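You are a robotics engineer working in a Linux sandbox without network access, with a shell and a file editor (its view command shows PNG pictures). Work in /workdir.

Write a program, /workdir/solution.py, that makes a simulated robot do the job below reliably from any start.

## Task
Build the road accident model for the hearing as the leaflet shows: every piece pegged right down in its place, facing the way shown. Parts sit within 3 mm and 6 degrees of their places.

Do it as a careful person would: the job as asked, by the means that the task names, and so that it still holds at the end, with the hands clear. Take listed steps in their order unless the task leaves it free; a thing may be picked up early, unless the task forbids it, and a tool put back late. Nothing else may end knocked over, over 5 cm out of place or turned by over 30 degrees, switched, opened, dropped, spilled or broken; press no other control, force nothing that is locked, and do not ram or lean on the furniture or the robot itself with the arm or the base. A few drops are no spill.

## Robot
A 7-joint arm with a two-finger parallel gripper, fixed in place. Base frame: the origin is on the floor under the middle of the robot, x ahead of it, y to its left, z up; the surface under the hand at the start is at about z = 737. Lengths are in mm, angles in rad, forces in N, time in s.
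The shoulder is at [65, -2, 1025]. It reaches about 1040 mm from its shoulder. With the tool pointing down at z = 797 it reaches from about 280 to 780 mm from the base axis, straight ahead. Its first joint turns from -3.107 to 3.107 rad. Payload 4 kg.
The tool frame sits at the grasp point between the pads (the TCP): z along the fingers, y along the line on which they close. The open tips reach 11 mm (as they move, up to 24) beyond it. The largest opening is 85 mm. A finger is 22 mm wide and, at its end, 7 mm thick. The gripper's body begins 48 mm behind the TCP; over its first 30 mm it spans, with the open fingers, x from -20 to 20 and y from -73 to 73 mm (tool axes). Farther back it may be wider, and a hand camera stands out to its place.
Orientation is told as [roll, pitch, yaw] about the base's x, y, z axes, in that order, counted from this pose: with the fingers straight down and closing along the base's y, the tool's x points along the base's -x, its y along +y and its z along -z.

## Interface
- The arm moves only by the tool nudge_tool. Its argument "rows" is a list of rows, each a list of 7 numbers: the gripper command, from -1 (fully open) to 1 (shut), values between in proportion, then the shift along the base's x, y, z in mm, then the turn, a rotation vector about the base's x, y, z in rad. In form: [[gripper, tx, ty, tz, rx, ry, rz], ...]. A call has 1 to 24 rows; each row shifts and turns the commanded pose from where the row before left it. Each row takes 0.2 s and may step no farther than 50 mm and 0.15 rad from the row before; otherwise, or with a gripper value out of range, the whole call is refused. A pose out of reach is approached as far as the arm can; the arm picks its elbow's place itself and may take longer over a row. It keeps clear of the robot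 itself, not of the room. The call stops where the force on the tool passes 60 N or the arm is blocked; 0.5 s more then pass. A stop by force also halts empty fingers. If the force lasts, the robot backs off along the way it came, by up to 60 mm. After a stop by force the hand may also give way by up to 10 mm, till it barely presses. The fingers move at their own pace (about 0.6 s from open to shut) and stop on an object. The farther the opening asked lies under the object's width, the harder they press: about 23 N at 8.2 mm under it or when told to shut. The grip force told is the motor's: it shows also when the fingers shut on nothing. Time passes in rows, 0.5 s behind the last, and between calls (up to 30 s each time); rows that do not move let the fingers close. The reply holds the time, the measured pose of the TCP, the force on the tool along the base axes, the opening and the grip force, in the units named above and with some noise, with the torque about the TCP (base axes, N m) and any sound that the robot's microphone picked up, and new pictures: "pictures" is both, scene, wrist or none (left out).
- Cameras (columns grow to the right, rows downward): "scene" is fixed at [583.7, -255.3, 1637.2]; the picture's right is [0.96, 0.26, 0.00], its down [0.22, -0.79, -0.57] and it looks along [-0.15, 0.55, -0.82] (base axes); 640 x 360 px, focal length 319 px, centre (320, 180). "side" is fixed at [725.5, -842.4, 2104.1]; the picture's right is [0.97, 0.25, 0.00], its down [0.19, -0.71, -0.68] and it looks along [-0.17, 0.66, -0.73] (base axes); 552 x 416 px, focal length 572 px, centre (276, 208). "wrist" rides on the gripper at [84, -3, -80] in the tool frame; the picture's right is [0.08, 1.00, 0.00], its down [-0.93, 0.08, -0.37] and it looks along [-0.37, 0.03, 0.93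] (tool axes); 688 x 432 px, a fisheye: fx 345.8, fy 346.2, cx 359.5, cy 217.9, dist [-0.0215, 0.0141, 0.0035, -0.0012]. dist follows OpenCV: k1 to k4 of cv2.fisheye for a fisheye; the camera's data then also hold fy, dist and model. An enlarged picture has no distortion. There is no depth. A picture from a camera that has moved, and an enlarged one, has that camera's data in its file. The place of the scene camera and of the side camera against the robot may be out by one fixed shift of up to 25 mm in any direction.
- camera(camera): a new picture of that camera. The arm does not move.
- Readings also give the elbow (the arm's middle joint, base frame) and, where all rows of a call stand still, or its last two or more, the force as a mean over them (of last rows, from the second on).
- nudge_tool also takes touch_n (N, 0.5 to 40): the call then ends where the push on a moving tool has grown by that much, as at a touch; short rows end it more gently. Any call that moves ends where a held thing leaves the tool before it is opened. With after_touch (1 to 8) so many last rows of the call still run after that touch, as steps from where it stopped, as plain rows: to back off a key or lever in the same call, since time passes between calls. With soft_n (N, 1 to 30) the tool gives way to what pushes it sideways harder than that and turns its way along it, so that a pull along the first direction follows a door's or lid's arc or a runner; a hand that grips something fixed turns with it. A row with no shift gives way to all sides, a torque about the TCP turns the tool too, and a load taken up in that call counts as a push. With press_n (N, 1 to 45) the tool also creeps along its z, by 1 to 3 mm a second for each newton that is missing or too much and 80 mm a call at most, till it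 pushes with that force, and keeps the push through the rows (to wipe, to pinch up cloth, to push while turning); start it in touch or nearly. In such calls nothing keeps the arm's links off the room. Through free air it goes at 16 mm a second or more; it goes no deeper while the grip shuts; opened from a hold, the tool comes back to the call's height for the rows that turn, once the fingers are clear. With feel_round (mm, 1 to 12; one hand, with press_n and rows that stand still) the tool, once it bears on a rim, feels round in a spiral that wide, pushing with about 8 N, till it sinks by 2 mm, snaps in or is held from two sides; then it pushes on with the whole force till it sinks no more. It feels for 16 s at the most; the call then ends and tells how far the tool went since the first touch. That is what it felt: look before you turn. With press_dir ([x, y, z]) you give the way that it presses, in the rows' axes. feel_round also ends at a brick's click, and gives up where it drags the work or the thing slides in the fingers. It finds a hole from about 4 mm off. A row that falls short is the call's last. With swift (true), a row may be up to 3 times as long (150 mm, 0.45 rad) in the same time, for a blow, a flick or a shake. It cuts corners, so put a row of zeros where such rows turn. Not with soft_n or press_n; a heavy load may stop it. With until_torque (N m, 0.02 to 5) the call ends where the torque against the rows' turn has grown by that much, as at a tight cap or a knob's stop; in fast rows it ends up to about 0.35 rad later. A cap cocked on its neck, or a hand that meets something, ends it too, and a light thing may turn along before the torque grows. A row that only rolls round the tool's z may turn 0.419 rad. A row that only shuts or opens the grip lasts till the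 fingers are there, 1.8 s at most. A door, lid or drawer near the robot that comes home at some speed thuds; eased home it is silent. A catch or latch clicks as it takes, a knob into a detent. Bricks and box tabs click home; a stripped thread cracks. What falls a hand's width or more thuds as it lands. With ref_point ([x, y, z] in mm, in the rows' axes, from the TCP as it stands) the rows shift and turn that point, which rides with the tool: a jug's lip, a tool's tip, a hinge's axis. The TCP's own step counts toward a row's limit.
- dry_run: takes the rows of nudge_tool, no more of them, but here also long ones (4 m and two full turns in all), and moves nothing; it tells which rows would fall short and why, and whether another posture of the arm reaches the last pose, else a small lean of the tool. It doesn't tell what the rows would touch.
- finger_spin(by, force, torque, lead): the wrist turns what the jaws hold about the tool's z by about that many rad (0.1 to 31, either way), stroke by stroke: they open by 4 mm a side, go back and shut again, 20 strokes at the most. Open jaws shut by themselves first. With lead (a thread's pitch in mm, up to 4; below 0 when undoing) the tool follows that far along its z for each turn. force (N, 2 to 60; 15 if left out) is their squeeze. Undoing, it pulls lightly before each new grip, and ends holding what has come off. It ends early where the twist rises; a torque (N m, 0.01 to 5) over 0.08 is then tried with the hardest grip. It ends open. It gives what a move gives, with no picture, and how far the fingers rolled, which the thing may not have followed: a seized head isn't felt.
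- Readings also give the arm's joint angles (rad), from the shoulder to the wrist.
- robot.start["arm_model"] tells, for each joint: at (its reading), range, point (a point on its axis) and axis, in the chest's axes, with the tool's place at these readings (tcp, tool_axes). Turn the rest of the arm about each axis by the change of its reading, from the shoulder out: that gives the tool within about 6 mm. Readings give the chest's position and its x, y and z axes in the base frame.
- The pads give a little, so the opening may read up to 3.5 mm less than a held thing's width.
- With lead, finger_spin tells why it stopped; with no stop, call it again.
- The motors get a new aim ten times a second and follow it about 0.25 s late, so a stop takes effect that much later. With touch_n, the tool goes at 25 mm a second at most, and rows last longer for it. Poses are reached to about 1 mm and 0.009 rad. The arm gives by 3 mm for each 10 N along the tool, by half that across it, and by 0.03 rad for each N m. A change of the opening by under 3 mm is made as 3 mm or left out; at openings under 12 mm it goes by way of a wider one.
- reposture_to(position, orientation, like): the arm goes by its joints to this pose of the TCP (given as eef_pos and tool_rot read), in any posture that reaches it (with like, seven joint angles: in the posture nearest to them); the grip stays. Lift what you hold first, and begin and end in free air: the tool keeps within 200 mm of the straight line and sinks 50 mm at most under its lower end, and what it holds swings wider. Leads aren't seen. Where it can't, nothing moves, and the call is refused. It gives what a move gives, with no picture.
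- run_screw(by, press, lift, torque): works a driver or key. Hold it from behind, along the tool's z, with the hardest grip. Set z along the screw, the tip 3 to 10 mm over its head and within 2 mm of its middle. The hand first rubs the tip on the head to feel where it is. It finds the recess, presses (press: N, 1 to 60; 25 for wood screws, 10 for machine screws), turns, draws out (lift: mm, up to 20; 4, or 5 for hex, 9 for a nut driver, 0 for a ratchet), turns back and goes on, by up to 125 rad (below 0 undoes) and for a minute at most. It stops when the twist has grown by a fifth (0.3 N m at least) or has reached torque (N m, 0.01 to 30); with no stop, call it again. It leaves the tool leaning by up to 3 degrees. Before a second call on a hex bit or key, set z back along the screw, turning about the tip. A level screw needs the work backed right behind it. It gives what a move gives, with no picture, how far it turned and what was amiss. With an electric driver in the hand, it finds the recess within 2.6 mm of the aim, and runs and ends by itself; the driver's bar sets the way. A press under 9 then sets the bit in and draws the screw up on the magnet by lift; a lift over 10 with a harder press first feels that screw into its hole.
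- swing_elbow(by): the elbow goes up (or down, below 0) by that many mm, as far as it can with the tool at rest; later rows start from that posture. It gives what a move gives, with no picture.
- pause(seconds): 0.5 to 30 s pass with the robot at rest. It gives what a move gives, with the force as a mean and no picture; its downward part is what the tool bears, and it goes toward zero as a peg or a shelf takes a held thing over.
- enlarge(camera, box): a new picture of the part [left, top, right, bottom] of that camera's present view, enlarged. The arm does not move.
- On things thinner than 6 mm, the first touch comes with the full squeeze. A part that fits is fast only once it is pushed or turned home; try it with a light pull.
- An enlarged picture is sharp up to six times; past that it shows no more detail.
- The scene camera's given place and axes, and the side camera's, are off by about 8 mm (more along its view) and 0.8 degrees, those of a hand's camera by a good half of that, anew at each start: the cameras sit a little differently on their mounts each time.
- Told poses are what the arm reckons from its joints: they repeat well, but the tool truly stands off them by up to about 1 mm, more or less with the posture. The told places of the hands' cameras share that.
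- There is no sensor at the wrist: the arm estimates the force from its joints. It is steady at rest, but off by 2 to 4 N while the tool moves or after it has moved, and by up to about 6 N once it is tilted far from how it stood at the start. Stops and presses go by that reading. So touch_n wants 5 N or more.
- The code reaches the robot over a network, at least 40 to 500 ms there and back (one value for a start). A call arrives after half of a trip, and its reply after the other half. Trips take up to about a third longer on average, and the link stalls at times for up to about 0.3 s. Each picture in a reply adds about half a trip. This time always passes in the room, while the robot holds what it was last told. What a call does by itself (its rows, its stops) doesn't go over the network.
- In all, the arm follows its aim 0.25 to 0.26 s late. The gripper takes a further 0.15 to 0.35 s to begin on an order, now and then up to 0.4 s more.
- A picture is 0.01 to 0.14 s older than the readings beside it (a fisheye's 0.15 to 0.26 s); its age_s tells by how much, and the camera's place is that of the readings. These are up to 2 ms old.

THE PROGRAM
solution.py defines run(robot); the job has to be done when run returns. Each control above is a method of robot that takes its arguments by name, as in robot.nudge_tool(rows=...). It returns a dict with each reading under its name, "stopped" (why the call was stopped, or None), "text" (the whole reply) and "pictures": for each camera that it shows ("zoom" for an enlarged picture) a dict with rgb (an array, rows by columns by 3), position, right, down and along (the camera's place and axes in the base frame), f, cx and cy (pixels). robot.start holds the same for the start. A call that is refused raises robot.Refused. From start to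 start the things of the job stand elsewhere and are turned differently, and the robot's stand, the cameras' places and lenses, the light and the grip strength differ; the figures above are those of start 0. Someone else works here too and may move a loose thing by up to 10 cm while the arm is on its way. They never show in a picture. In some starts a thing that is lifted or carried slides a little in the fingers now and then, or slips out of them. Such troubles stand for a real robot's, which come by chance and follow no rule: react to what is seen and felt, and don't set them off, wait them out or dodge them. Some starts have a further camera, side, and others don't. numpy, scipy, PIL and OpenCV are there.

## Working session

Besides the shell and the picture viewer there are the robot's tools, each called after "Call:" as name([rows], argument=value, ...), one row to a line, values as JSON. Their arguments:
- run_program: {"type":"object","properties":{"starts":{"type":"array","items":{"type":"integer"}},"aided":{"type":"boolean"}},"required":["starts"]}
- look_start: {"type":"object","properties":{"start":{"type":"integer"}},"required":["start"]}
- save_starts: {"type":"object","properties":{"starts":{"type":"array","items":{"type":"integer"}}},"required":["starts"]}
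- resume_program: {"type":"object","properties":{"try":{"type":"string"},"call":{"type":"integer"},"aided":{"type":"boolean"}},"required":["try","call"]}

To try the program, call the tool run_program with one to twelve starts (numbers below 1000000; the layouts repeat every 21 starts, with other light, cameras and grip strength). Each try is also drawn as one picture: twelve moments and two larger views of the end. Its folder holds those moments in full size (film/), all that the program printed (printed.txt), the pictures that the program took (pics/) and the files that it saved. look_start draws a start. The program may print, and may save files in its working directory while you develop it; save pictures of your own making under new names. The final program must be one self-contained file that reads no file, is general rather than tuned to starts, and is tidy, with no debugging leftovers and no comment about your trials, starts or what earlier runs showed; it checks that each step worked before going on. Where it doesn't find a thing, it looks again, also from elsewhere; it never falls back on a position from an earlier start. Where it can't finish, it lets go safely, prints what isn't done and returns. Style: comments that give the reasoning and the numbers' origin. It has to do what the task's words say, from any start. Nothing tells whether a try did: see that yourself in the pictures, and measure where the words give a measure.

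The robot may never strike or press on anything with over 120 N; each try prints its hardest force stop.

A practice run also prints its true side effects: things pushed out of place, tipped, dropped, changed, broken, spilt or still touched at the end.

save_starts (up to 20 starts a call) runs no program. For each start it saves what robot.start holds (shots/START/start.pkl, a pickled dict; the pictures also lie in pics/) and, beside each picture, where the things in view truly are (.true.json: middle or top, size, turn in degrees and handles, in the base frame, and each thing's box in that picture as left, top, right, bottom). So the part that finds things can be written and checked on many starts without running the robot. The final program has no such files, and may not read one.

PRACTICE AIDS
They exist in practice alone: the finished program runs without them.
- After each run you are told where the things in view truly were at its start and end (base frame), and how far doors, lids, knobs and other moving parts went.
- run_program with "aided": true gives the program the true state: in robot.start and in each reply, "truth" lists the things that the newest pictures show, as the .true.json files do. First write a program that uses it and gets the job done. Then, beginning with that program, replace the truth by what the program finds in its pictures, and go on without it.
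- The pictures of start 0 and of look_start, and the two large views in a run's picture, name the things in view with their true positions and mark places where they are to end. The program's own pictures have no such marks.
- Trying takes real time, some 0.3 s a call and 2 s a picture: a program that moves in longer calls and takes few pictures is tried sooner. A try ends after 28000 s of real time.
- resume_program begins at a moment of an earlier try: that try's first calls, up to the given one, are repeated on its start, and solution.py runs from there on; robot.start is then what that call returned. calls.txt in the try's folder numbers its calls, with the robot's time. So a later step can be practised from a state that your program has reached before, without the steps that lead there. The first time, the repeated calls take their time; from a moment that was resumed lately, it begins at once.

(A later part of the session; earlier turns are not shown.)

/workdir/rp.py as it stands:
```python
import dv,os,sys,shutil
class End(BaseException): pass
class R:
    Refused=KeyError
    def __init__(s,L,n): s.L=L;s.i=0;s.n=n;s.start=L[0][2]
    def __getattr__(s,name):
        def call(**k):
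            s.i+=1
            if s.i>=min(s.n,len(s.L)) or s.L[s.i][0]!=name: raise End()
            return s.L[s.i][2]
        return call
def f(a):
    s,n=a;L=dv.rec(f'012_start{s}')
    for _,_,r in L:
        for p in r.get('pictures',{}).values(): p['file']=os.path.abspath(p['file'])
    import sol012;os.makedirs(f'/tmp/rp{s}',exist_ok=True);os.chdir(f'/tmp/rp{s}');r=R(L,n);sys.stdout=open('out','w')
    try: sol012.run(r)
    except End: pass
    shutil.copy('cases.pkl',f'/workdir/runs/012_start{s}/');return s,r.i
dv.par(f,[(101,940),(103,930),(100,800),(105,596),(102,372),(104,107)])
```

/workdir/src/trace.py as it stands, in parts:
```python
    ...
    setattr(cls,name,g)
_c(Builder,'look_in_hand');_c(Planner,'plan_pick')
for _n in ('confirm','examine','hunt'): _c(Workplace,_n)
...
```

```bash
cd /workdir && cat src/10_geom.py src/20_arm.py src/30_view.py
```

```text
import collections
import functools
import itertools
import operator

import cv2
import numpy as np
from scipy.optimize import least_squares
from scipy.spatial import ConvexHull
from scipy.spatial.transform import Rotation

# ---------------------------------------------------------------- geometry
# A pose is a 4 x 4 matrix; lengths are in mm and angles in rad.

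UP = np.array([0.0, 0.0, 1.0])
DEG = np.pi / 180
inv = np.linalg.inv
norm = np.linalg.norm
first = operator.itemgetter(0)


class Trouble(Exception):
    """A step did not work; the text says which."""


class Stuck(Trouble):
    """Trying the same again would be of no use."""


def frame(rotation=None, position=(0, 0, 0)):
    pose = np.eye(4)
    if rotation is not None:
        pose[:3, :3] = rotation
    pose[:3, 3] = position
    return pose


def turn(vector):
    return cv2.Rodrigues(np.asarray(vector, float))[0]


def turn_of(pose):
    return Rotation.from_matrix(pose[:3, :3]).as_rotvec()


def flat(x, y, z=0.0, yaw=0.0):
    return frame(turn(UP * yaw), (x, y, z))


def yaw_of(poses):
    """The turn about z that is left when any lean is taken out."""
    return np.arctan2(poses[..., 1, 0] - poses[..., 0, 1], poses[..., 0, 0] + poses[..., 1, 1])


def shifted(pose, by):
    return frame(pose[:3, :3], pose[:3, 3] + by)


def nudged(pose, step):
    """The pose shifted by step[:3] and turned by step[3:], in its own axes."""
    return pose @ frame(turn(step[3:]), step[:3])


def carry(pose, points):
    return np.asarray(points, float) @ pose[:3, :3].T + pose[:3, 3]


def carry_each(poses, points):
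    poses = np.float32(poses)
    return np.float32(points) @ poses[:, :3, :3].transpose(0, 2, 1) + poses[:, None, :3, 3]


def alike(poses, other):
    """Whether poses lie within 20 mm and 15 degrees of another."""
    trace = np.sum(poses[..., :3, :3] * other[:3, :3], (-1, -2))
    return (norm(poses[..., :3, 3] - other[:3, 3], axis=-1) < 20) & (trace > 1 + 2 * np.cos(15 * DEG))


def dot(a, b):
    return np.sum(a * b, -1)


def on_level(points, z=0.0):
    points = np.asarray(points, float)
    return np.concatenate([points, np.full(points.shape[:-1] + (1,), z)], -1)


def unit(vectors):
    return vectors / (norm(vectors, axis=-1, keepdims=True) + 1e-12)


def wrap(angle):
    return (angle + np.pi) % (2 * np.pi) - np.pi


def swing(start, end):
    """Rotation vector of the shortest turn from one direction to another."""
    axis = np.cross(start, end)
    return unit(axis) * np.arctan2(norm(axis), start @ end)


def circle(count):
    angles = np.arange(count) * 2 * np.pi / count
    return np.c_[np.cos(angles), np.sin(angles)]


def corners(low, high):
    return np.array(list(itertools.product(*zip(low, high))), float)


# ---------------------------------------------------------------- the arm

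FINGERS_DOWN = np.diag([-1.0, 1.0, -1.0])
FULL_OPENING = 85.0
TABLE_LEVEL = 737.0  # from the task, good to 10 mm; the true level is measured
CLEAR_LEVEL = TABLE_LEVEL + 175  # with the TCP here, the fingers pass over a street lamp on its board


def tool_axes(heading, lean=(0, 0, 0)):
    """Fingers down, turned to a heading, then leant by a rotation vector."""
    return turn(lean) @ turn(UP * heading) @ FINGERS_DOWN


def backed_off(poses, distance=40.0):
    return poses @ frame(None, -UP * distance)


def heading_of(poses):
    return yaw_of(poses[..., :3, :3] @ FINGERS_DOWN)


class Arm:
    """Moves the tool and knows which poses are comfortable to reach."""

    def __init__(self, robot):
        self.robot = robot
        self.reading = robot.start
        self.opening_asked = FULL_OPENING
        model = robot.start["arm_model"]
        joints = np.array(model["point"])
        chest = frame(np.array(robot.start["chest axes"]).T, robot.start["chest position"])
        self.shoulder = carry(chest, [*joints[0, :2], joints[1, 2]])
        self.upper_arm = norm(joints[3] - joints[1])
        self.forearm = norm(joints[5] - joints[3])
        self.hand_length = norm(np.array(model["tcp"]) - joints[5])

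    @property
    def pose(self):
        axes = Rotation.from_euler("xyz", self.reading["tool_rot"]).as_matrix()
        return frame(axes @ FINGERS_DOWN, self.reading["eef_pos"])

    @property
    def force(self):
        return np.array(self.reading["contact_force"], float)

    @property
    def opening(self):
        return self.reading["opening"]

    def wrist(self, poses):
        return poses[..., :3, 3] - self.hand_length * poses[..., :3, 2]

    def bearing(self, points):
        return np.arctan2(points[..., 1] - self.shoulder[1], points[..., 0] - self.shoulder[0])

    def roll(self, poses):
        """The hand's turn against the arm's plane; the last joint's stops lie near +-pi."""
        return wrap(heading_of(poses) - self.bearing(self.wrist(poses)) + np.pi)

    def strain(self, poses):
        """0 for an easy pose, rising towards the joints' limits, infinite beyond them."""
        wrist = self.wrist(poses) - self.shoulder
        span = norm(wrist, axis=-1)
        slack = self.upper_arm + self.forearm - span
        # With the elbow up, the forearm dips below the shoulder-wrist line by the law of cosines.
        cosine = (span ** 2 + self.forearm ** 2 - self.upper_arm ** 2) / (2 * span * self.forearm)
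        slope = (np.arcsin(wrist[..., 2] / span) - np.arccos(np.clip(cosine, -1, 1)))[..., None]
        outward, hand = unit(wrist * [1, 1, 0]), poses[..., :3, 2]
        bend = np.arccos(np.clip(dot(outward * np.cos(slope) + UP * np.sin(slope), hand), -1, 1))
        droop = dot(outward * np.sin(slope) - UP * np.cos(slope), hand)
        # Each term reaches 1 a little short of a limit: elbow straight, elbow folded, the wrist's stop at 2.04,
        # wrist straight (it would flip over there), and the last joint's stop at 3.05.
        near = np.array([(36 - slack) / 30, (320 - span) / 50, (bend - 1.75) / 0.2, (0.35 - droop) / 0.2,
                         (abs(self.roll(poses)) - 2.4) / 0.5])
        return np.where(near.max(0) < 1, np.sum(np.maximum(near, 0) ** 2, 0), np.inf)

    def raised(self, pose, level):
        """The pose lifted to a level, drawn in and set more upright as far as the reach demands."""
        place = np.r_[pose[:2, 3], max(level, pose[2, 3])]
        inward = unit((self.shoulder - self.wrist(pose)) * [1, 1, 0])
        options = np.array([frame(tool_axes(heading_of(pose), share * swing(-UP, pose[:3, 2])), place + inward * draw)
                            for share in (1, 0.7, 0.3, 0) for draw in range(0, 90, 6)])
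        return options[np.isfinite(self.strain(options)).argmax()]

    def send(self, steps, **options):
        """Runs rows of shift and turn; tells why they were stopped, if they were."""
        grip = float(np.clip(1 - 2 * self.opening_asked / FULL_OPENING, -1, 1))
        rows = [[grip] + [float(value) for value in step] for step in steps]
        for begin in range(0, len(rows), 24):
            self.reading = self.robot.nudge_tool(rows=rows[begin:begin + 24], **options)
            if self.reading["stopped"]:
                break
        return self.reading["stopped"]

    def way(self, start, goal, pace):
        """Poses a row apart on a straight way, whose turn goes round the side that the last joint allows."""
        ends = np.array([start, goal])
        lean, end_lean = (swing(-UP, pose[:3, 2]) for pose in ends)
        spin = (np.diff(self.roll(ends)) + wrap(np.diff(self.bearing(self.wrist(ends)))))[0]
        # The arm aims at whole millimetres, so shifts by whole millimetres end nearest to the goal.
        shift = np.round(goal[:3, 3] - start[:3, 3])
        # Turns slow down with the pace; 40 mm and 0.14 rad lie just inside a row's limits.
        angle = abs(spin) + norm(end_lean - lean)
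        count = int(max(norm(shift) / pace, angle / min(0.14, 0.02 + pace / 250))) + 1
        return np.array([frame(tool_axes(heading_of(start) + spin * t, lean + (end_lean - lean) * t),
                               start[:3, 3] + shift * t) for t in np.linspace(0, 1, count + 1)])

    def move(self, goal, pace=40.0, rest=0, **options):
        """Goes towards a pose at `pace` mm a row, then stands still for `rest` rows."""
        way = self.way(self.pose, goal, pace)
        steps = [np.r_[(after - before)[:3, 3], turn_of(after @ inv(before))] for before, after in zip(way, way[1:])]
        return self.send(steps + [np.zeros(6)] * rest, **options)

    def go(self, goal, pace=40.0, rest=0, **options):
        """A move through free air, which has to arrive."""
        for _ in range(3):
            stopped = self.move(goal, pace, rest, **options)
            miss = inv(goal) @ self.pose
            if stopped:
                raise Trouble(stopped)
            if norm(miss[:3, 3]) < 4 and norm(turn_of(miss)) < 0.03:
                return
        raise Trouble("the arm fell short of its goal")

    def creep(self, goal):
        """A slow move near things, which any touch ends; 15 N is well above the force reading's error."""
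        self.go(goal, pace=20, rest=1, touch_n=15)

    def rise(self, level):
        if self.pose[2, 3] < level - 4:
            self.go(self.raised(self.pose, level), pace=25)

    def untangle(self):
        """Brings the arm back to the posture that `strain` assumes, if its wrist has flipped or its elbow sunk."""
        joints = self.reading["joint angles"]
        if abs(joints[2]) > 1.2 or abs(joints[4]) > 2.2 or joints[5] < 0:
            # The tool strays by up to 200 mm on such a move, so it is made high up and near the robot.
            bearing = float(self.bearing(self.pose[:3, 3]))
            place = carry(flat(*self.shoulder, bearing), (430, 0, 30))
            self.move(frame(tool_axes(heading_of(self.pose)), place), pace=25)
            try:
                self.reading = self.robot.reposture_to(position=place.tolist(), orientation=[0, 0, wrap(bearing - np.pi)],
                                                       like=[bearing, 0.3, 0, 1.5, 0, 1.3, 0])
            except self.robot.Refused as refusal:
                raise Trouble(str(refusal)) from refusal

    def grip(self, opening):
        """Five rows cover the gripper's delay and, with the call's end, its stroke."""
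        self.opening_asked = min(opening, FULL_OPENING)
        self.send([np.zeros(6)] * 5)


# ---------------------------------------------------------------- pictures


class View:
    """One picture with its camera's pose and lens."""

    def __init__(self, picture, correction=None):
        self.rgb = np.asarray(picture["rgb"], np.float32)
        axes = np.array([picture[key] for key in ("right", "down", "along")], float).T
        self.told = frame(Rotation.from_matrix(axes).as_matrix(), picture["position"])
        self.pose = self.told if correction is None else self.told @ correction
        self.focal = np.array([picture["f"], picture.get("fy", picture["f"])], float)
        # The told centre counts from a pixel's corner, array indices from its middle.
        self.centre = np.array([picture["cx"], picture["cy"]], float) - 0.5
        self.fisheye = np.asarray(picture["dist"], float) if picture.get("model") == "fisheye" else None
        self.size = np.array(self.rgb.shape[1::-1])
        # Until the colours are balanced on the board, the picture's bright part counts as white.
        self.gain = np.float32(190 / np.maximum(np.percentile(self.rgb[::4, ::4], 90, (0, 1)), 10))
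        self.tool = None
        self.opening = FULL_OPENING

    @property
    def eye(self):
        return self.pose[:3, 3]

    def lens(self, local):
        if self.fisheye is None:
            return self.centre + self.focal * local[..., :2] / np.maximum(local[..., 2:], 1e-3)
        off_axis = norm(local[..., :2], axis=-1, keepdims=True) + 1e-9
        angle = np.arctan2(off_axis, local[..., 2:])
        bent = angle * np.polyval([*self.fisheye[::-1], 1], np.minimum(angle, 1.3) ** 2)
        return self.centre + self.focal * local[..., :2] * bent / off_axis

    def project(self, points):
        return self.lens((points - self.eye) @ self.pose[:3, :3])

    def covers(self, pixels, margin=0):
        return np.all((pixels >= margin) & (pixels <= self.size - 1 - margin), -1)

    def sample(self, pixels, image=None):
        """Colours at a two-dimensional array of pixel places."""
        image = self.rgb if image is None else image
        return cv2.remap(image, pixels.astype(np.float32), None, cv2.INTER_LINEAR, borderMode=cv2.BORDER_REPLICATE)

    def scale(self, point):
        """Pixels for each mm at a point."""
        return self.focal[0] / norm(point - self.eye)

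    def shade(self):
        """Logarithms make an edge's strength independent of the light; the offset damps grain in the dark."""
        return cv2.GaussianBlur(np.log(self.rgb * self.gain + 25), (0, 0), 0.9)

    def tones(self):
        """Red against green, blue against green, and brightness."""
        return self.shade @ np.float32([[1, 0, 1 / 3], [-1, -1, 1 / 3], [0, 1, 1 / 3]])

    def edge_distances(self):
        """For each of eight directions: how many pixels it is to the nearest edge that runs that way."""
        slopes = np.array([cv2.Sobel(self.shade, cv2.CV_32F, *way) / 8 for way in ((1, 0), (0, 1))])
        steepest = norm(slopes, axis=0).argmax(-1)[None, ..., None]
        right, down = np.take_along_axis(slopes, steepest, -1)[..., 0]
        edges = cv2.Canny(np.int16(1e4 * right), np.int16(1e4 * down), 120, 240, L2gradient=True) > 0
        runs = np.arctan2(down, right) * 8 / np.pi + 4
        return np.float16([cv2.distanceTransform(np.uint8(~edges | (abs((runs - k + 4) % 8 - 4) > 0.95)),
                                                 cv2.DIST_L2, 3).clip(0, 200) for k in range(8)])


class HandCamera:
    """Takes pictures from the wrist, with the mounting error taken out once it is known."""

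    def __init__(self, robot, arm):
        self.robot, self.arm = robot, arm
        self.wide = View(robot.start["pictures"]["wrist"])
        self.mounts = [inv(arm.pose) @ self.wide.told]
        self.correction = np.eye(4)
        self.gain = None
        self.lowest = CLEAR_LEVEL

    @property
    def told_mount(self):
        """The tool's angles are told more coarsely than the camera's, hence the mean over pictures."""
        mean = np.mean(self.mounts, 0)
        return frame(Rotation.from_matrix(mean[:3, :3]).as_matrix(), mean[:3, 3])

    @property
    def mount(self):
        return self.told_mount @ self.correction

    def develop(self, picture):
        view = View(picture, self.correction)
        self.mounts.append(inv(self.arm.pose) @ view.told)
        view.tool = view.told @ inv(self.told_mount)
        view.opening = self.arm.opening
        if self.gain is not None:
            view.gain = self.gain
        return view

    def close_up(self, points):
        """An enlarged, undistorted picture round these points; beyond six times nothing is gained."""
        pixels = self.wide.lens(carry(inv(self.arm.pose @ self.mount), points))
        pixels = np.clip(pixels, 0, self.wide.size)
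        low, high = pixels.min(0), pixels.max(0)
        half = np.minimum(np.maximum((high - low) / 2, self.wide.size[0] / 12), self.wide.size / 2)
        middle = np.clip((low + high) / 2, half, self.wide.size - half)
        box = [int(round(value)) for value in (*(middle - half), *(middle + half))]
        return self.develop(self.robot.enlarge(camera="wrist", box=box)["pictures"]["zoom"])

    def pose_to_see(self, point, distance, roll, slant):
        """A comfortable pose that looks at a point from one side, as nearly `slant` off the vertical as it can.

        The point comes a little above the picture's middle, since the fingers fill its lower part."""
        mount = self.mount
        sight = mount[:3, :3] @ unit(np.array([0, -0.12, 1]))
        heading = self.arm.bearing(point) - np.pi + roll
        options = []
        for pitch, side in itertools.product(np.arange(-0.6, 0.9, 0.1), (0, -0.25, 0.25, -0.5, 0.5)):
            axes = tool_axes(heading) @ turn([side, pitch - slant - np.arcsin(sight[0]), 0])
            pose = frame(axes, point - axes @ (distance * sight + mount[:3, 3]))
            pose[2, 3] = max(pose[2, 3], self.lowest)
            options.append((self.arm.strain(pose) + 4 * np.hypot(pitch, side), pose))
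        cost, pose = min(options, key=first)
        return pose if cost < np.inf else None

    def look_at(self, points, distance, rolls=(-2.2, 0, 2.2), slant=0.5):
        """Pictures of these points from as many of the given sides as the arm reaches."""
        self.arm.rise(self.lowest)
        views = []
        for roll in sorted(rolls, reverse=bool(self.arm.roll(self.arm.pose) > 0)):
            pose = self.pose_to_see(points.mean(0), distance, roll, slant)
            if pose is not None:
                self.arm.untangle()
                # Two still rows let the arm's lag and the picture's age pass.
                self.arm.go(pose, rest=2)
                views.append(self.close_up(points))
        return views
```

```bash
cd /workdir && sed -i "s/_c(Builder,'look_in_hand');_c(Planner,'plan_pick')/_c(Builder,'look_in_hand')/" src/trace.py sol012.py && (nohup python rp.py > rp.txt 2>&1 &) ; cat src/40_board.py src/50_solids.py src/55_kit.py
```

```text
# ---------------------------------------------------------------- the junction board
# Board axes as in the leaflet's view from above: x to the right, y up the page,
# the origin in the middle of the top face. The holes were measured from close pictures.

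BOARD_HALF = np.array([190.0, 135.0])
PEG_BOARD_HALF = np.array([85.0, 150.0])
BOARD_THICKNESS = 18.0
PEG_LENGTH = 10.0
PEG_PAIR = np.array([[-20.0, 0, 0], [20.0, 0, 0]])
ONE_PEG = np.zeros((1, 3))

# The leaflet's steps 2 to 7 in their order: the piece, the middle of its pegs and its facing in degrees.
LEAFLET = [
    ("blue car", 24, 36, -72), ("red car", -15, -44, 10),
    ("yellow car", 135, 12, 180), ("van", -130, 16, 180),
    ("hedge", -76, 100, 90), ("shop", 146, 105, 0), ("house", -145, 102, 0),
    ("traffic light", -52, 55, 0), ("traffic light", 83, 55, 0),
    ("street lamp", -54, -92, 180), ("bus shelter", -135, -114, 180),
    ("tree", 108, -114, 0), ("tree", 168, -114, 0),
]
SINGLE_PEGGED = ("traffic light", "street lamp", "tree")
# Pairs of holes that the leaflet leaves empty.
SPARE_PLACES = [(135, -46, 0), (-130, -46, 0), (-17, 104, 90)]
HOLES = np.vstack(
    [carry(flat(x, y, 0, facing * DEG), ONE_PEG if name in SINGLE_PEGGED else PEG_PAIR)
     for name, x, y, facing in LEAFLET + [("", *place) for place in SPARE_PLACES]])


def centre_hole(view, grey, plane, place):
    """Fits a circle to the step from a hole's black (3.1 mm in radius) to its pale rim."""
    rays, radii = circle(32), np.arange(1.0, 5.3, 0.1)
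    design = np.c_[rays, np.ones(32)]
    each = np.arange(32)
    for _ in range(3):
        pixels = view.project(carry(plane, on_level(place + rays[:, None] * radii[:, None])))
        if not view.covers(pixels).all():
            return None
        profile = view.sample(pixels, grey)
        dark, pale = np.median(profile[:, 0]), np.median(profile.max(1))
        level = (dark + pale) / 2
        after = np.maximum((profile > level).argmax(1), 1)
        low, high = profile[each, after - 1], profile[each, after]
        rim = radii[after - 1] + 0.1 * np.clip((level - low) / (high - low + 1e-6), 0, 1)
        fit = np.linalg.lstsq(design, rim, rcond=None)[0]
        place = place + fit[:2]
    is_hole = np.std(design @ fit - rim) < 0.2 and 2.3 < fit[2] < 3.9 and pale > 1.5 * dark + 10
    return place if is_hole else None


def sight_holes(view, board):
    """The picture, the numbers of the holes that it shows, and their pixels."""
    grey = view.rgb.mean(-1)
    found = [centre_hole(view, grey, board, hole[:2]) for hole in HOLES]
    numbers = [number for number, place in enumerate(found) if place is not None]
    return view, numbers, view.project(carry(board, on_level(np.reshape([found[k] for k in numbers], (-1, 2)))))


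def solve_mount(sightings, board):
    """The hand camera's mounting error and the board's pose that explain all sightings of the holes."""
    def misfit(values):
        correction, pose = nudged(np.eye(4), values[:6]), nudged(board, values[6:])
        gaps = [(view.lens(carry(inv(view.told @ correction) @ pose, HOLES[numbers])) - pixels).ravel()
                / view.scale(board[:3, 3]) for view, numbers, pixels in sightings]
        # Holes count to 0.5 mm (the arm's own error); the mount is told to about 5 mm and 0.5 degrees.
        return np.r_[np.concatenate(gaps) / 0.5, values[:3] / 5, values[3:6] / 0.01, values[9:11] / 0.001]

    result = least_squares(misfit, np.zeros(12), x_scale=np.tile([1, 1, 1, 0.003, 0.003, 0.003], 2))
    return nudged(np.eye(4), result.x[:6]), nudged(board, result.x[6:]), 0.5 * np.std(result.fun[:-8])


def white_balance(views, board):
    """Gains that make the main road mid grey."""
    road = carry(board, [(x, y, 0) for x in range(-180, 181, 10) for y in (-65, -25, -5, 35)])
    pixels = [view.project(road[None]) for view in views]
    colours = [view.sample(places)[view.covers(places)] for view, places in zip(views, pixels)]
    return np.float32(128 / np.median(np.vstack(colours), 0))


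# ---------------------------------------------------------------- solid models


class Solid:
    """A convex part: its faces as planes, and its edges with the two faces that meet there."""

    def __init__(self, points, colour=None, smooth=False):
        hull = ConvexHull(points)
        self.colour = colour
        self.points = hull.points[hull.vertices]
        self.volume = hull.volume
        self.planes = hull.equations[np.unique(hull.equations.round(4) + 0.0, axis=0, return_index=True)[1]]
        face, side = np.nonzero(hull.neighbors > np.arange(len(hull.neighbors))[:, None])
        normals = np.stack([hull.equations[face, :3], hull.equations[hull.neighbors[face, side], :3]], 1)
        ends = hull.points[np.stack([hull.simplices[face, (side + k) % 3] for k in (1, 2)], 1)]
        flatness = dot(normals[:, 0], normals[:, 1])
        real = flatness < 0.9999
        self.edges, self.edge_normals = ends[real], normals[real]
        # Faces that meet at over 40 degrees make a true edge; flatter ones only model a curve.
        self.sharp = (flatness[real] < np.cos(40 * DEG)) & (not smooth)


def block(x, y, z, colour=None, radius=0.0):
    """A box over these ranges (one number stands for +- that), with its edges rounded."""
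    low, high = np.array([sorted((-span, span) if np.isscalar(span) else span) for span in (x, y, z)]).T
    if not radius:
        return Solid(corners(low, high), colour)
    # A ball of 26 points, widened by 4 % so that its flats and its corners err alike.
    ball = 1.04 * radius * unit(np.array([way for way in itertools.product((-1, 0, 1), repeat=3) if any(way)]))
    points = (corners(low + radius, high - radius)[:, None] + ball).reshape(-1, 3)
    return Solid(np.clip(points, low, high), colour, smooth=True)


def turned(profile, colour=None, sides=16, smooth=False):
    """A body round the z axis from (radius, z) pairs."""
    return Solid(np.vstack([on_level(radius * circle(sides), z) for radius, z in profile]), colour, smooth)


def prism(outline, y, colour):
    """An outline in x and z, drawn out over a range of y."""
    return Solid([(x, side, z) for x, z in outline for side in y], colour)


class Shape:
    """A thing made of convex parts, in its own axes."""

    def __init__(self, parts, spacing=2.0):
        self.parts = parts
        self.colours = [part.colour for part in parts]
        self.planes = np.vstack([part.planes for part in parts]).astype(np.float32)
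        self.firsts = np.cumsum([0] + [len(part.planes) for part in parts[:-1]])
        points = np.vstack([part.points for part in parts])
        self.hull = points[ConvexHull(points).vertices]
        self.box = corners(points.min(0), points.max(0))
        self.middle = self.box.mean(0)
        self.radius = norm(points - self.middle, axis=1).max()
        # Marks are spread along all edges; each stands for a length of its edge.
        edges = np.vstack([part.edges for part in parts])
        lengths = norm(edges[:, 1] - edges[:, 0], axis=1)
        counts = np.ceil(lengths / spacing).astype(int)
        which = np.repeat(np.arange(len(edges)), counts)
        along = np.concatenate([(np.arange(count) + 0.5) / count for count in counts])[:, None]
        self.marks = edges[which, 0] * (1 - along) + edges[which, 1] * along
        self.tangents = unit(edges[which, 1] - edges[which, 0])
        self.lengths = (lengths / counts)[which]
        self.normals = np.vstack([part.edge_normals for part in parts])[which]
        self.sharp = np.concatenate([part.sharp for part in parts])[which]
        self.aspects = {}

    def hit(self, eye, rays, grown=0.0):
        """How far each ray from the eye goes to the shape (infinite for a miss), and which part it meets."""
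        slope = self.planes[:, :3] @ np.float32(rays.T)
        slope[slope == 0] = 1e-9
        reach = np.float32(grown - self.planes[:, :3] @ eye - self.planes[:, 3])[:, None] / slope
        enter = np.maximum.reduceat(np.where(slope < 0, reach, -np.inf), self.firsts)
        leave = np.minimum.reduceat(np.where(slope > 0, reach, np.inf), self.firsts)
        enter[(enter > leave) | (enter < 0)] = np.inf
        return enter.min(0), enter.argmin(0)

    def hides(self, eye, points, grown=0.0):
        return self.hit(eye, unit(points - eye), grown)[0] < norm(points - eye, axis=1)

    def gap(self, points):
        """A lower bound on each point's distance from the shape; below 0 inside it."""
        beyond = self.planes[:, :3] @ np.float32(points.T) + self.planes[:, 3:]
        return np.maximum.reduceat(beyond, self.firsts).min(0)

    def outline(self, eye):
        """The numbers of the marks that lie on edges seen from the eye."""
        facing = np.einsum("nkd,nd->nk", self.normals, eye - self.marks) > 0
        marks = np.nonzero((facing[:, 0] != facing[:, 1]) | (self.sharp & facing[:, 0]))[0]
        return marks[~self.hides(eye, self.marks[marks], -0.05)]


# ---------------------------------------------------------------- the kit's pieces
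# A piece's origin lies between its pegs, on the face of the board that it stands on.
# Vehicles head along +x; doors, awning, open side, signal lamps and lamp arm face -y.
# The sizes come from fitting these models to close pictures taken from all sides.

SIDES = (-1, 1)
ACROSS_X, ACROSS_Y, ACROSS_Z = np.eye(3)


class Kind:
    """A sort of piece: its model and the ways to grip it.

    A grip is (closing direction, middle between the pads, width, reluctance to use it).
    `twins` are the turns about z after which the piece looks the same."""

    def __init__(self, parts, pegs, grips, twins=(0.0,)):
        peg = turned([(1.2, -PEG_LENGTH), (2.9, -7.5), (2.9, 3.0 if len(pegs) == 2 else 1.0)], sides=10)
        self.shape = Shape(parts + [Solid(peg.points + place, "wood", smooth=True) for place in pegs])
        self.pegs, self.grips, self.twins, self.round = pegs, grips, twins, len(twins) > 2
        self.weight_at = np.average([part.points.mean(0) for part in parts], 0, [part.volume for part in parts])
        self.rests = self.find_rests()

    def lying(self, axes):
        """The pose with these axes that touches the plane z = 0 and has the centre of weight over the origin."""
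        return frame(axes, -np.r_[axes[:2] @ self.weight_at, np.min(self.shape.hull @ axes[2])])

    def find_rests(self):
        """The poses in which the piece can lie on the plane z = 0: hull faces under its centre of weight."""
        planes = Solid(self.shape.hull).planes
        heights = -(planes[:, :3] @ self.weight_at + planes[:, 3])
        rests = []
        for k in np.argsort(heights):
            down = planes[k, :3]
            under = np.all(planes[:, :3] @ (self.weight_at + heights[k] * down) + planes[:, 3] < 0.01)
            known = any(-down @ turn(UP * twin) @ rest[2, :3] > np.cos(20 * DEG)
                        for rest in rests for twin in self.twins)
            if under and not known and down[2] > -0.99:
                rests.append(self.lying(Rotation.align_vectors([-UP], [down])[0].as_matrix()))
        return rests


def vehicle(paint, length, width, waist, cabin, glass, axle):
    """Half length and width, the body's height, side outlines of cabin and glazing, and half the wheelbase."""
    roof = cabin[-1][1]
    parts = [block(length, width, (3, waist), paint, 3), prism(cabin, (1.5 - width, width - 1.5), paint),
             prism(glass, (1.25 - width, width - 1.25), "glass")]
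    for end, side in itertools.product(SIDES, SIDES):
        parts.append(prism(6.3 * circle(14) + [end * axle, 6.7], (side * (width - 4), side * (width + 0.2)), "black"))
        parts.append(block((end * (length - 1), end * (length + 1.5)), (side * (width - 9), side * (width - 3)),
                           (waist - 7.2, waist - 3.4), "white" if end > 0 else "red"))
    grips = [(ACROSS_Y, (x, 0, waist / 2 + 2), 2 * width, abs(x) / 8) for x in (0, -24, 24)]
    return Kind(parts, PEG_PAIR, grips + [(ACROSS_Z, (-1, 0, (roof + 3) / 2), roof - 3, 1)])


def car(paint):
    return vehicle(paint, 42, 17, 17.2, [(-38.6, 17), (17.8, 17), (5.4, 29), (-31, 29)],
                   [(-39, 19.4), (16.6, 19.4), (7.3, 27.3), (-32.6, 27.3)], 26.1)


def van():
    return vehicle("white", 49, 19, 21.8, [(-48, 21.3), (38.8, 21.3), (26.5, 43), (-48, 43)],
                   [(12.4, 25.6), (36.8, 25.6), (29.1, 39), (12.4, 39)], 30.4)


def hedge():
    grips = [(ACROSS_Y, (0, 0, 20), 16, 0), (ACROSS_X, (0, 0, 22), 60, 0.3), (ACROSS_Z, (0, 0, 18), 36, 1)]
    return Kind([block(30, 8, (0, 36), "hedge", 4)], PEG_PAIR, grips, (0.0, np.pi))


def shop():
    front = (-22.4, -21)
    parts = [block(37.9, 21.9, (0, 51.8), "brick"), block(35.3, 19.3, (51, 52.5), "slate"),
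             block(36, (-29, -21.8), (38.9, 42.5), "yellow"),
             block((-32.4, 12), front, (9.3, 32), "glass"), block((17.8, 33.2), front, (0, 34), "cream")]
    grips = [(ACROSS_X, (0, 0, 36), 76, 0), (ACROSS_X, (0, 0, 26), 76, 0.3),
             (ACROSS_Y, (0, -3.5, 41), 51, 2), (ACROSS_Z, (0, 0, 26), 52, 2)]
    return Kind(parts, PEG_PAIR, grips + [(ACROSS_Y, (22 * end, 0, 18), 44, 3) for end in SIDES])


def house():
    front = (-23.3, -22)
    roof = Solid([(37 * end, y, z) for end in SIDES for y, z in ((-24.8, 45.9), (24.8, 45.9), (0, 66))], "tile")
    parts = [block(35, 22.8, (0, 46.4), "cream"), roof, block(8, front, (0, 37.6), "hedge")]
    parts += [block((14 * side, 29 * side), front, (18.3, 34), "glass") for side in SIDES]
    grips = [(ACROSS_X, (0, 0, 51), 74, 0), (ACROSS_Y, (0, 0, 46), 49.6, 2.5), (ACROSS_X, (0, 0, 22), 70, 2)]
    return Kind(parts, PEG_PAIR, grips + [(ACROSS_Y, (20 * end, 0, 20), 46.6, 3) for end in SIDES])


def bus_shelter():
    parts = [block(30.7, 12, (0, 3.1), "steel"), block(30.7, (9.8, 12), (2, 44), "steel"),
             block(33, 14, (43.4, 46.9), "slate"), block(24.5, (0.6, 11), (12.5, 16), "bark")]
    parts += [block((28.4 * end, 30.7 * end), (-11.3, 11), (2, 44), "steel") for end in SIDES]
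    grips = [(ACROSS_X, (0, 0, 44), 66, 0), (ACROSS_Y, (0, 0, 45), 28, 1.5),
             (ACROSS_X, (0, 0, 20), 61.4, 2), (ACROSS_Z, (0, 0, 23.5), 47, 2)]
    return Kind(parts, PEG_PAIR, grips)


def round_grips(z, width, reluctance, count):
    return [(way, (0, 0, z), width, reluctance) for way in on_level(circle(2 * count)[:count])]


def traffic_light():
    parts = [turned([(7.9, 0), (7.9, 4)], "black", 20), turned([(2.5, 3), (2.5, 44)], "steel", 12),
             block(7, 6, (43, 75), "black", 1.5)]
    parts += [prism(4.2 * circle(12) + [0, z], (-7, -5), colour)
              for z, colour in ((49.6, "green"), (59.1, "yellow"), (68.6, "red"))]
    grips = [(ACROSS_X, (0, 0, 60), 14, 0), (ACROSS_Y, (0, -0.3, 60), 12.6, 0.5)]
    return Kind(parts, ONE_PEG, grips + round_grips(28, 5, 4, 2) + round_grips(2, 15.8, 5, 2))


def street_lamp():
    parts = [turned([(8, 0), (8, 3)], "zinc", 20), turned([(6, 2), (6, 26.6), (2.8, 30)], "zinc", smooth=True),
             turned([(2.8, 27), (2.6, 97)], "zinc", 12), block(6, (-26, 3), (96, 105), "zinc", 2)]
    grips = [(ACROSS_X, (0, -5, 101), 12, 0), (ACROSS_Y, (0, -11.5, 101), 29, 1.5)]
    return Kind(parts, ONE_PEG, grips + round_grips(60, 5.4, 3, 4) + round_grips(16, 12, 4, 4))


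def tree():
    parts = [turned([(7.9, 0), (7.9, 2.2)], "bark", 20), turned([(4.5, 1), (3.9, 37)], "bark", 12),
             turned([(7, 35), (20, 46), (20, 66), (7.6, 82)], "leaf", 24, smooth=True)]
    return Kind(parts, ONE_PEG, round_grips(56, 40, 0, 12) + round_grips(19, 8.4, 4, 6), tuple(np.arange(0, 360, 30) * DEG))


def make_kit():
    return {"blue car": car("blue"), "red car": car("red"), "yellow car": car("yellow"), "van": van(),
            "hedge": hedge(), "shop": shop(), "house": house(), "traffic light": traffic_light(),
            "street lamp": street_lamp(), "bus shelter": bus_shelter(), "tree": tree()}


def junction_shape():
    """The board with the edges of its print (kerbs, lawns and holes) as very thin plates."""
    parts = [block(*BOARD_HALF, (-BOARD_THICKNESS, -0.2), "road")]
    for x, y in itertools.product(SIDES, SIDES):
        for setback, level, colour in ((0, -0.1, "kerb"), (22.4, 0, "lawn")):
            parts.append(block((15 + x * (54.8 + setback), x * BOARD_HALF[0]),
                               (-15 + y * (59.7 + setback), y * BOARD_HALF[1]), (-1, level), colour))
    disc = turned([(3.15, -1), (3.15, 0.1)], sides=12).points
    return Shape(parts + [Solid(disc + hole, "black") for hole in HOLES], spacing=4.0)


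def peg_board_shape():
    return Shape([block(*PEG_BOARD_HALF, (-BOARD_THICKNESS, 0), "plank")], spacing=4.0)


# ---------------------------------------------------------------- the hand's shape


def tip_reach(opening):
    """The fingers swing on links 57.5 mm long: their tips lie 11 mm beyond the TCP when open, 24 when shut."""
    return np.sqrt(57.5 ** 2 - (opening / 2 - 5.7) ** 2) - 33.0


@functools.lru_cache(maxsize=None)
def gripper_shape(opening, camera=None):
    """Fingers, links and palm in the tool's axes; given the camera's place, also that and the wrist."""
    half, tip = opening / 2, tip_reach(opening)
    finger = [(half, tip), (half + 7.5, tip), (half + 14.5, tip - 7), (half + 15.5, tip - 38), (half, tip - 38)]
    links = [(half + 1, tip - 40), (half + 15, tip - 36), (half + 31, tip - 47), (63, -60), (69, -92), (7, -80)]
    parts = [Solid([(x * end, y * side, z) for y, z in outline for end in SIDES])
             for outline, x in ((finger, 11), (links, 20)) for side in SIDES]
    parts.append(block(38, 42, (-150, -64)))
    if camera is not None:
        x, y, z = camera
        parts += [turned([(50, -360), (50, -140)], sides=8), block((0, 90), 50, (-180, -135)),
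                  block((40, x + 27), (y - 24, y + 24), (z - 40, z + 10))]
    return Shape(parts, spacing=10.0)
```

```bash
cd /workdir && cat src/60_see.py
```

```text
# ---------------------------------------------------------------- recognising things

# The usual tones (see View.tones) of the kit's paints, measured with the road as mid grey.
PAINTS = {
    "bark": (0.26, -0.28, 4.0), "black": (0.06, -0.07, 4.0), "blue": (-0.21, 0.4, 4.7), "brick": (0.35, -0.28, 4.4),
    "cream": (0.08, -0.21, 4.95), "glass": (-0.03, 0.03, 4.2), "green": (-0.4, -0.5, 4.4), "hedge": (-0.24, -0.3, 4.3),
    "kerb": (0.01, -0.04, 5.3), "lawn": (-0.11, -0.32, 5.0), "leaf": (-0.29, -0.45, 4.4), "plank": (0.15, -0.36, 4.9),
    "red": (0.8, -0.11, 4.55), "road": (0.0, 0.0, 5.0), "slate": (0.0, 0.0, 4.6), "steel": (0.04, -0.05, 4.55),
    "tile": (0.46, -0.28, 4.6), "white": (0.01, -0.03, 5.25), "wood": (0.15, -0.3, 4.8), "yellow": (0.11, -0.8, 4.9),
    "zinc": (0.01, -0.02, 5.0),
}

# How far a fit may depart from its first pose: three shifts and three turns.
STANDING = np.array([10, 10, 0.4, 0.002, 0.002, 0.3])
NUDGED = np.array([3, 3, 1, 0.001, 0.001, 0.01])
ANY_LEVEL = np.array([40, 40, 20, 0.01, 0.01, 0.3])
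FREE = np.array([10, 10, 10, 0.3, 0.3, 0.3])


class Thing:
    """A shape with its pose in the room."""

    def __init__(self, shape, pose=None):
        self.shape, self.pose = shape, pose

    @property
    def middle(self):
        return carry(self.pose, self.shape.middle)

    def surroundings(self, margin):
        return carry(self.pose, self.shape.box + margin * np.sign(self.shape.box - self.shape.middle))


class Sight:
    """A picture together with the known things that may hide what is looked for."""

    def __init__(self, view, others=()):
        self.view = view
        self.covers = list(others)
        if view.tool is not None:
            self.covers.append(Thing(gripper_shape(round(np.clip(view.opening, 0, FULL_OPENING))), view.tool))

    def blind(self):
        """The pixels on those things, and a frame that stands for all outside the picture."""
        view = self.view
        mask = np.ones(view.rgb.shape[:2], np.uint8)
        mask[1:-1, 1:-1] = 0
        for thing in self.covers:
            for part in thing.shape.parts:
                local = carry(inv(view.pose) @ thing.pose, part.points)
                if local[:, 2].min() > 5:
                    cv2.fillConvexPoly(mask, cv2.convexHull(np.int32(view.lens(local).round())), 1)
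        return cv2.dilate(mask, np.ones((7, 7))) > 0

    def indices(self, pixels):
        columns, rows = np.moveaxis(np.clip(pixels + 0.5, 0, self.view.size - 1).astype(np.int32), -1, 0)
        return rows, columns

    def find_edges(self, shape, marks, pose, reach):
        """Looks across each mark for the picture's edge, preferring one within `reach` mm.

        Gives each edge's offset in mm, how that changes with a nudge of the pose, and how much it counts."""
        view = self.view
        pixels = view.project(carry(pose, shape.marks[marks]))
        along = unit(view.project(carry(pose, shape.marks[marks] + 0.5 * shape.tangents[marks])) - pixels)
        across = along[:, ::-1] * [1, -1]
        scale = np.median(view.focal[0] / norm(carry(pose, shape.marks[marks]) - view.eye, axis=1))
        reach = max(reach * scale, 1.0)
        step = max(0.5, reach / 15)
        offsets = np.arange(-3 * reach - 1, 3 * reach + 1, step)
        profiles = sum(view.sample((pixels + side * along)[:, None] + across[:, None] * offsets[:, None], view.shade)
                       for side in (-1.5, 0, 1.5)) / 3
        slope = norm(np.gradient(profiles, step, axis=1), axis=2)
        before, here, after = slope[:, :-2], slope[:, 1:-1], slope[:, 2:]
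        # An edge counts half at a slope of 4 % a pixel; grain and soft shadows stay well under that.
        merit = (here > before) * (here >= after) * here / (here + 0.04) * np.exp(-0.5 * (offsets[1:-1] / reach) ** 2)
        best = np.arange(len(marks)), merit.argmax(1)
        peak = np.clip((after[best] - before[best]) / (2 * here[best] - before[best] - after[best] + 1e-9), -1, 1)
        moves = [view.project(carry(nudged(pose, 1e-4 * way), shape.marks[marks])) - pixels for way in np.eye(6)]
        return ((offsets[1:-1][best[1]] + peak * step / 2) / scale, np.sum(moves * across, -1).T / (1e-4 * scale),
                merit[best] ** 2 * shape.lengths[marks])

    def weigh(self, poses, aspects, slack):
        """For each pose: the length of outline that is met by edges and that is in view, then the same
        for the area in the right colour, and the whole length."""
        view = self.view
        points, lengths, areas, paints = aspects
        count = lengths.shape[1]
        local = carry_each(inv(view.pose) @ poses, points)
        pixels = view.lens(local)
        rows, columns = self.indices(pixels[:, count:])
        seen = ~self.blind[rows, columns]
        run = pixels[:, :count] - pixels[:, count:2 * count]
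        way = np.int32(np.round(np.arctan2(run[..., 1], run[..., 0]) * 8 / np.pi)) % 8
        gaps = view.edge_distances[way, rows[:, :count], columns[:, :count]]
        met = np.exp(-0.5 * (gaps / (0.8 + slack * view.focal[0] / np.maximum(local[:, :count, 2], 20))) ** 2)
        # Strong colours vary most with light and gloss; brightness varies with the side that is seen.
        spread = (0.07 + 0.2 * norm(paints[..., :2], axis=-1, keepdims=True)) * [1, 1, 0] + [0, 0, 0.35]
        unlike = np.sum(((view.tones[rows[:, count:], columns[:, count:]] - paints) / spread) ** 2, -1)
        edge, area = lengths * seen[:, :count], areas * seen[:, count:]
        return np.array([values.sum(1) for values in (edge * met, edge, area / (1 + (unlike / 7) ** 2), area, lengths)])


def fit(shape, pose, sights, freedom, reach=2.5, pivot=None):
    """Draws a pose onto the edges in the pictures, searching ever nearer.

    `freedom` counts in the axes of the pose `pivot`, by default the thing's own."""
    pivot = pose if pivot is None else pivot
    pivot_on_thing = inv(pose) @ pivot

    def departure(candidate):
        change = inv(pivot) @ candidate @ pivot_on_thing
        return np.r_[change[:3, 3], turn_of(change)] / freedom

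    for width in np.geomspace(reach, 0.3, 5):
        outlines = [shape.outline(carry(inv(pose), sight.view.eye)) for sight in sights]
        for _ in range(3):
            slopes = [np.array([departure(nudged(pose, 1e-5 * way)) - departure(pose) for way in np.eye(6)]).T / 1e-5]
            gaps = [-departure(pose)]
            for sight, marks in zip(sights, outlines):
                marks = marks[~sight.blind[sight.indices(sight.view.project(carry(pose, shape.marks[marks])))]]
                if len(marks):
                    offsets, moves, merits = sight.find_edges(shape, marks, pose, width)
                    # Errors are alike along an edge, so about 10 mm of it make one measurement.
                    weights = np.sqrt(merits / 10) / width
                    slopes.append(moves * weights[:, None])
                    gaps.append(offsets * weights)
            pose = nudged(pose, np.linalg.lstsq(np.vstack(slopes), np.concatenate(gaps), rcond=None)[0])
    return pose


def aspect(shape, eye, count):
    """How a shape looks from an eye, as `count` marks on its outline and as many patches on its faces.

    Gives the points (the marks moved along their edges, the marks, the patches),
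    each mark's length, and each patch's area and paint."""
    marks = shape.outline(eye)
    lengths = shape.lengths[marks] * norm(np.cross(shape.tangents[marks], unit(shape.marks[marks] - eye)), axis=1)
    marks = marks[np.searchsorted(np.cumsum(lengths), (np.arange(count) + 0.5) / count * lengths.sum())]
    # Rays are spread evenly (by the golden ratio) over the shape's extent across the line of sight.
    axes = turn(swing(UP, unit(shape.middle - eye + 1e-3)))
    hull = (shape.hull - eye) @ axes
    extent = hull[:, :2] / hull[:, 2:]
    spread = (np.arange(8 * count)[:, None] + 0.5) * [1 / (8 * count), 0.618034] % 1
    rays = unit(on_level(extent.min(0) + np.ptp(extent, axis=0) * spread, 1)) @ axes.T
    ranges, parts = shape.hit(eye, rays)
    hits = np.nonzero(np.isfinite(ranges))[0]
    area = np.prod(np.ptp(extent, axis=0) * hull[:, 2].mean()) * len(hits) / len(rays)
    hits = hits[np.arange(count) * len(hits) // count]
    points = np.vstack([shape.marks[marks] + shape.tangents[marks], shape.marks[marks],
                        eye + rays[hits] * ranges[hits, None]])
    return [np.float32(values) for values in (points, np.full(count, lengths.sum() / count), np.full(count, area / count),
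                                              [PAINTS[shape.colours[part]] for part in parts[hits]])]


def total(sums, doubt=0.4):
    """The share of the outline met times the share of colour matched.

    What is hidden counts, with the weight `doubt`, as no better than chance (0.15)."""
    met, length, matched, area, whole = sums
    seen = length / whole
    trust = seen / (seen + doubt * (1 - seen))
    return trust * met / (length + 1e-6) * matched / (area + 1e-6) + (1 - trust) * 0.15


def likeness(shape, pose, sights, doubt=0.4, count=250):
    """How well the pictures show the shape in this pose, from 0 to 1."""
    sums = 0
    for sight in sights:
        seen = aspect(shape, carry(inv(pose), sight.view.eye), count)
        sums = sums + sight.weigh(pose[None], [values[None] for values in seen], 0.5)
    return float(total(sums, doubt)[0])


def rough_likeness(shape, poses, sights, slack):
    """The same for many poses at once, with edges counted within `slack` mm.

    Directions of view within about 10 degrees share one aspect, which is kept."""
    scores = []
    for batch in np.array_split(poses, len(poses) // 4000 + 1):
        sums = 0
        for sight in sights:
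            eyes = np.einsum("nij,ni->nj", batch[:, :3, :3], sight.view.eye - batch[:, :3, 3]) - shape.middle
            keys = np.c_[6 * unit(eyes), 2 * np.log(norm(eyes, axis=1))].round().astype(int)
            _, examples, which = np.unique(keys @ 32 ** np.arange(4), return_index=True, return_inverse=True)
            keys = [tuple(key) for key in keys[examples]]
            for key in set(keys) - set(shape.aspects):
                shape.aspects[key] = aspect(shape, shape.middle + unit(np.array(key[:3])) * np.exp(key[3] / 2), 32)
            aspects = [np.array(values)[which] for values in zip(*map(shape.aspects.get, keys))]
            sums = sums + sight.weigh(batch, aspects, slack)
        scores.append(total(sums))
    return np.concatenate(scores)


def best_distinct(shape, poses, scores, count, apart):
    """The best poses, no two of which put the shape's box within `apart` mm of the same place."""
    poses = poses[np.argsort(-scores)[:5000]]
    boxes = carry_each(poses, shape.box)
    left, chosen = np.ones(len(poses), bool), []
    while left.any() and len(chosen) < count:
        chosen.append(left.argmax())
        left &= norm(boxes - boxes[chosen[-1]], axis=2).max(1) > apart
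    return poses[chosen]


def search(shape, seeds, sights, freedom, slack=3.0, breadth=24):
    """The best pose near any of the seeds, which lie about 1.5 `slack` apart, and its likeness.

    The best seeds climb by random steps that shrink; the best of those are fitted to the edges."""
    dice = np.random.default_rng(0)
    poses = best_distinct(shape, seeds, rough_likeness(shape, seeds, sights, slack), breadth, 3 * slack)
    for width in np.geomspace(slack, slack / 3, 6):
        spread = np.minimum(0.7 * width / np.repeat([1, 0.6 * shape.radius], 3), freedom / 3)
        steps = dice.normal(0, spread, (60, 6)) * (np.arange(60) > 0)[:, None]
        about_middle = [frame(turn(step[3:]), shape.middle + step[:3]) @ frame(None, -shape.middle) for step in steps]
        tries = poses[:, None] @ np.array(about_middle)
        scores = rough_likeness(shape, tries.reshape(-1, 4, 4), sights, width).reshape(len(poses), -1)
        poses = tries[np.arange(len(poses)), scores.argmax(1)]
    poses = [fit(shape, pose, sights, freedom, slack / 2)
             for pose in best_distinct(shape, poses, scores.max(1), breadth // 8, 2 * slack)]
    return max(((likeness(shape, pose, sights), pose) for pose in poses), key=first)


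def spread_out(plane, half_size, step, yaws, rests=(np.eye(4),)):
    """Poses on a grid over a plane, in each of the rests at each of the turns."""
    turns = np.array([flat(0, 0, 0, yaw) @ rest for yaw in yaws for rest in rests])
    grid = np.stack(np.meshgrid(*[np.arange(-half, half + 0.1, step) for half in half_size]), -1).reshape(-1, 2)
    poses = np.tile(np.float32(turns), (len(grid), 1, 1, 1))
    poses[..., :2, 3] += grid[:, None]
    return np.float32(plane) @ poses.reshape(-1, 4, 4)
```

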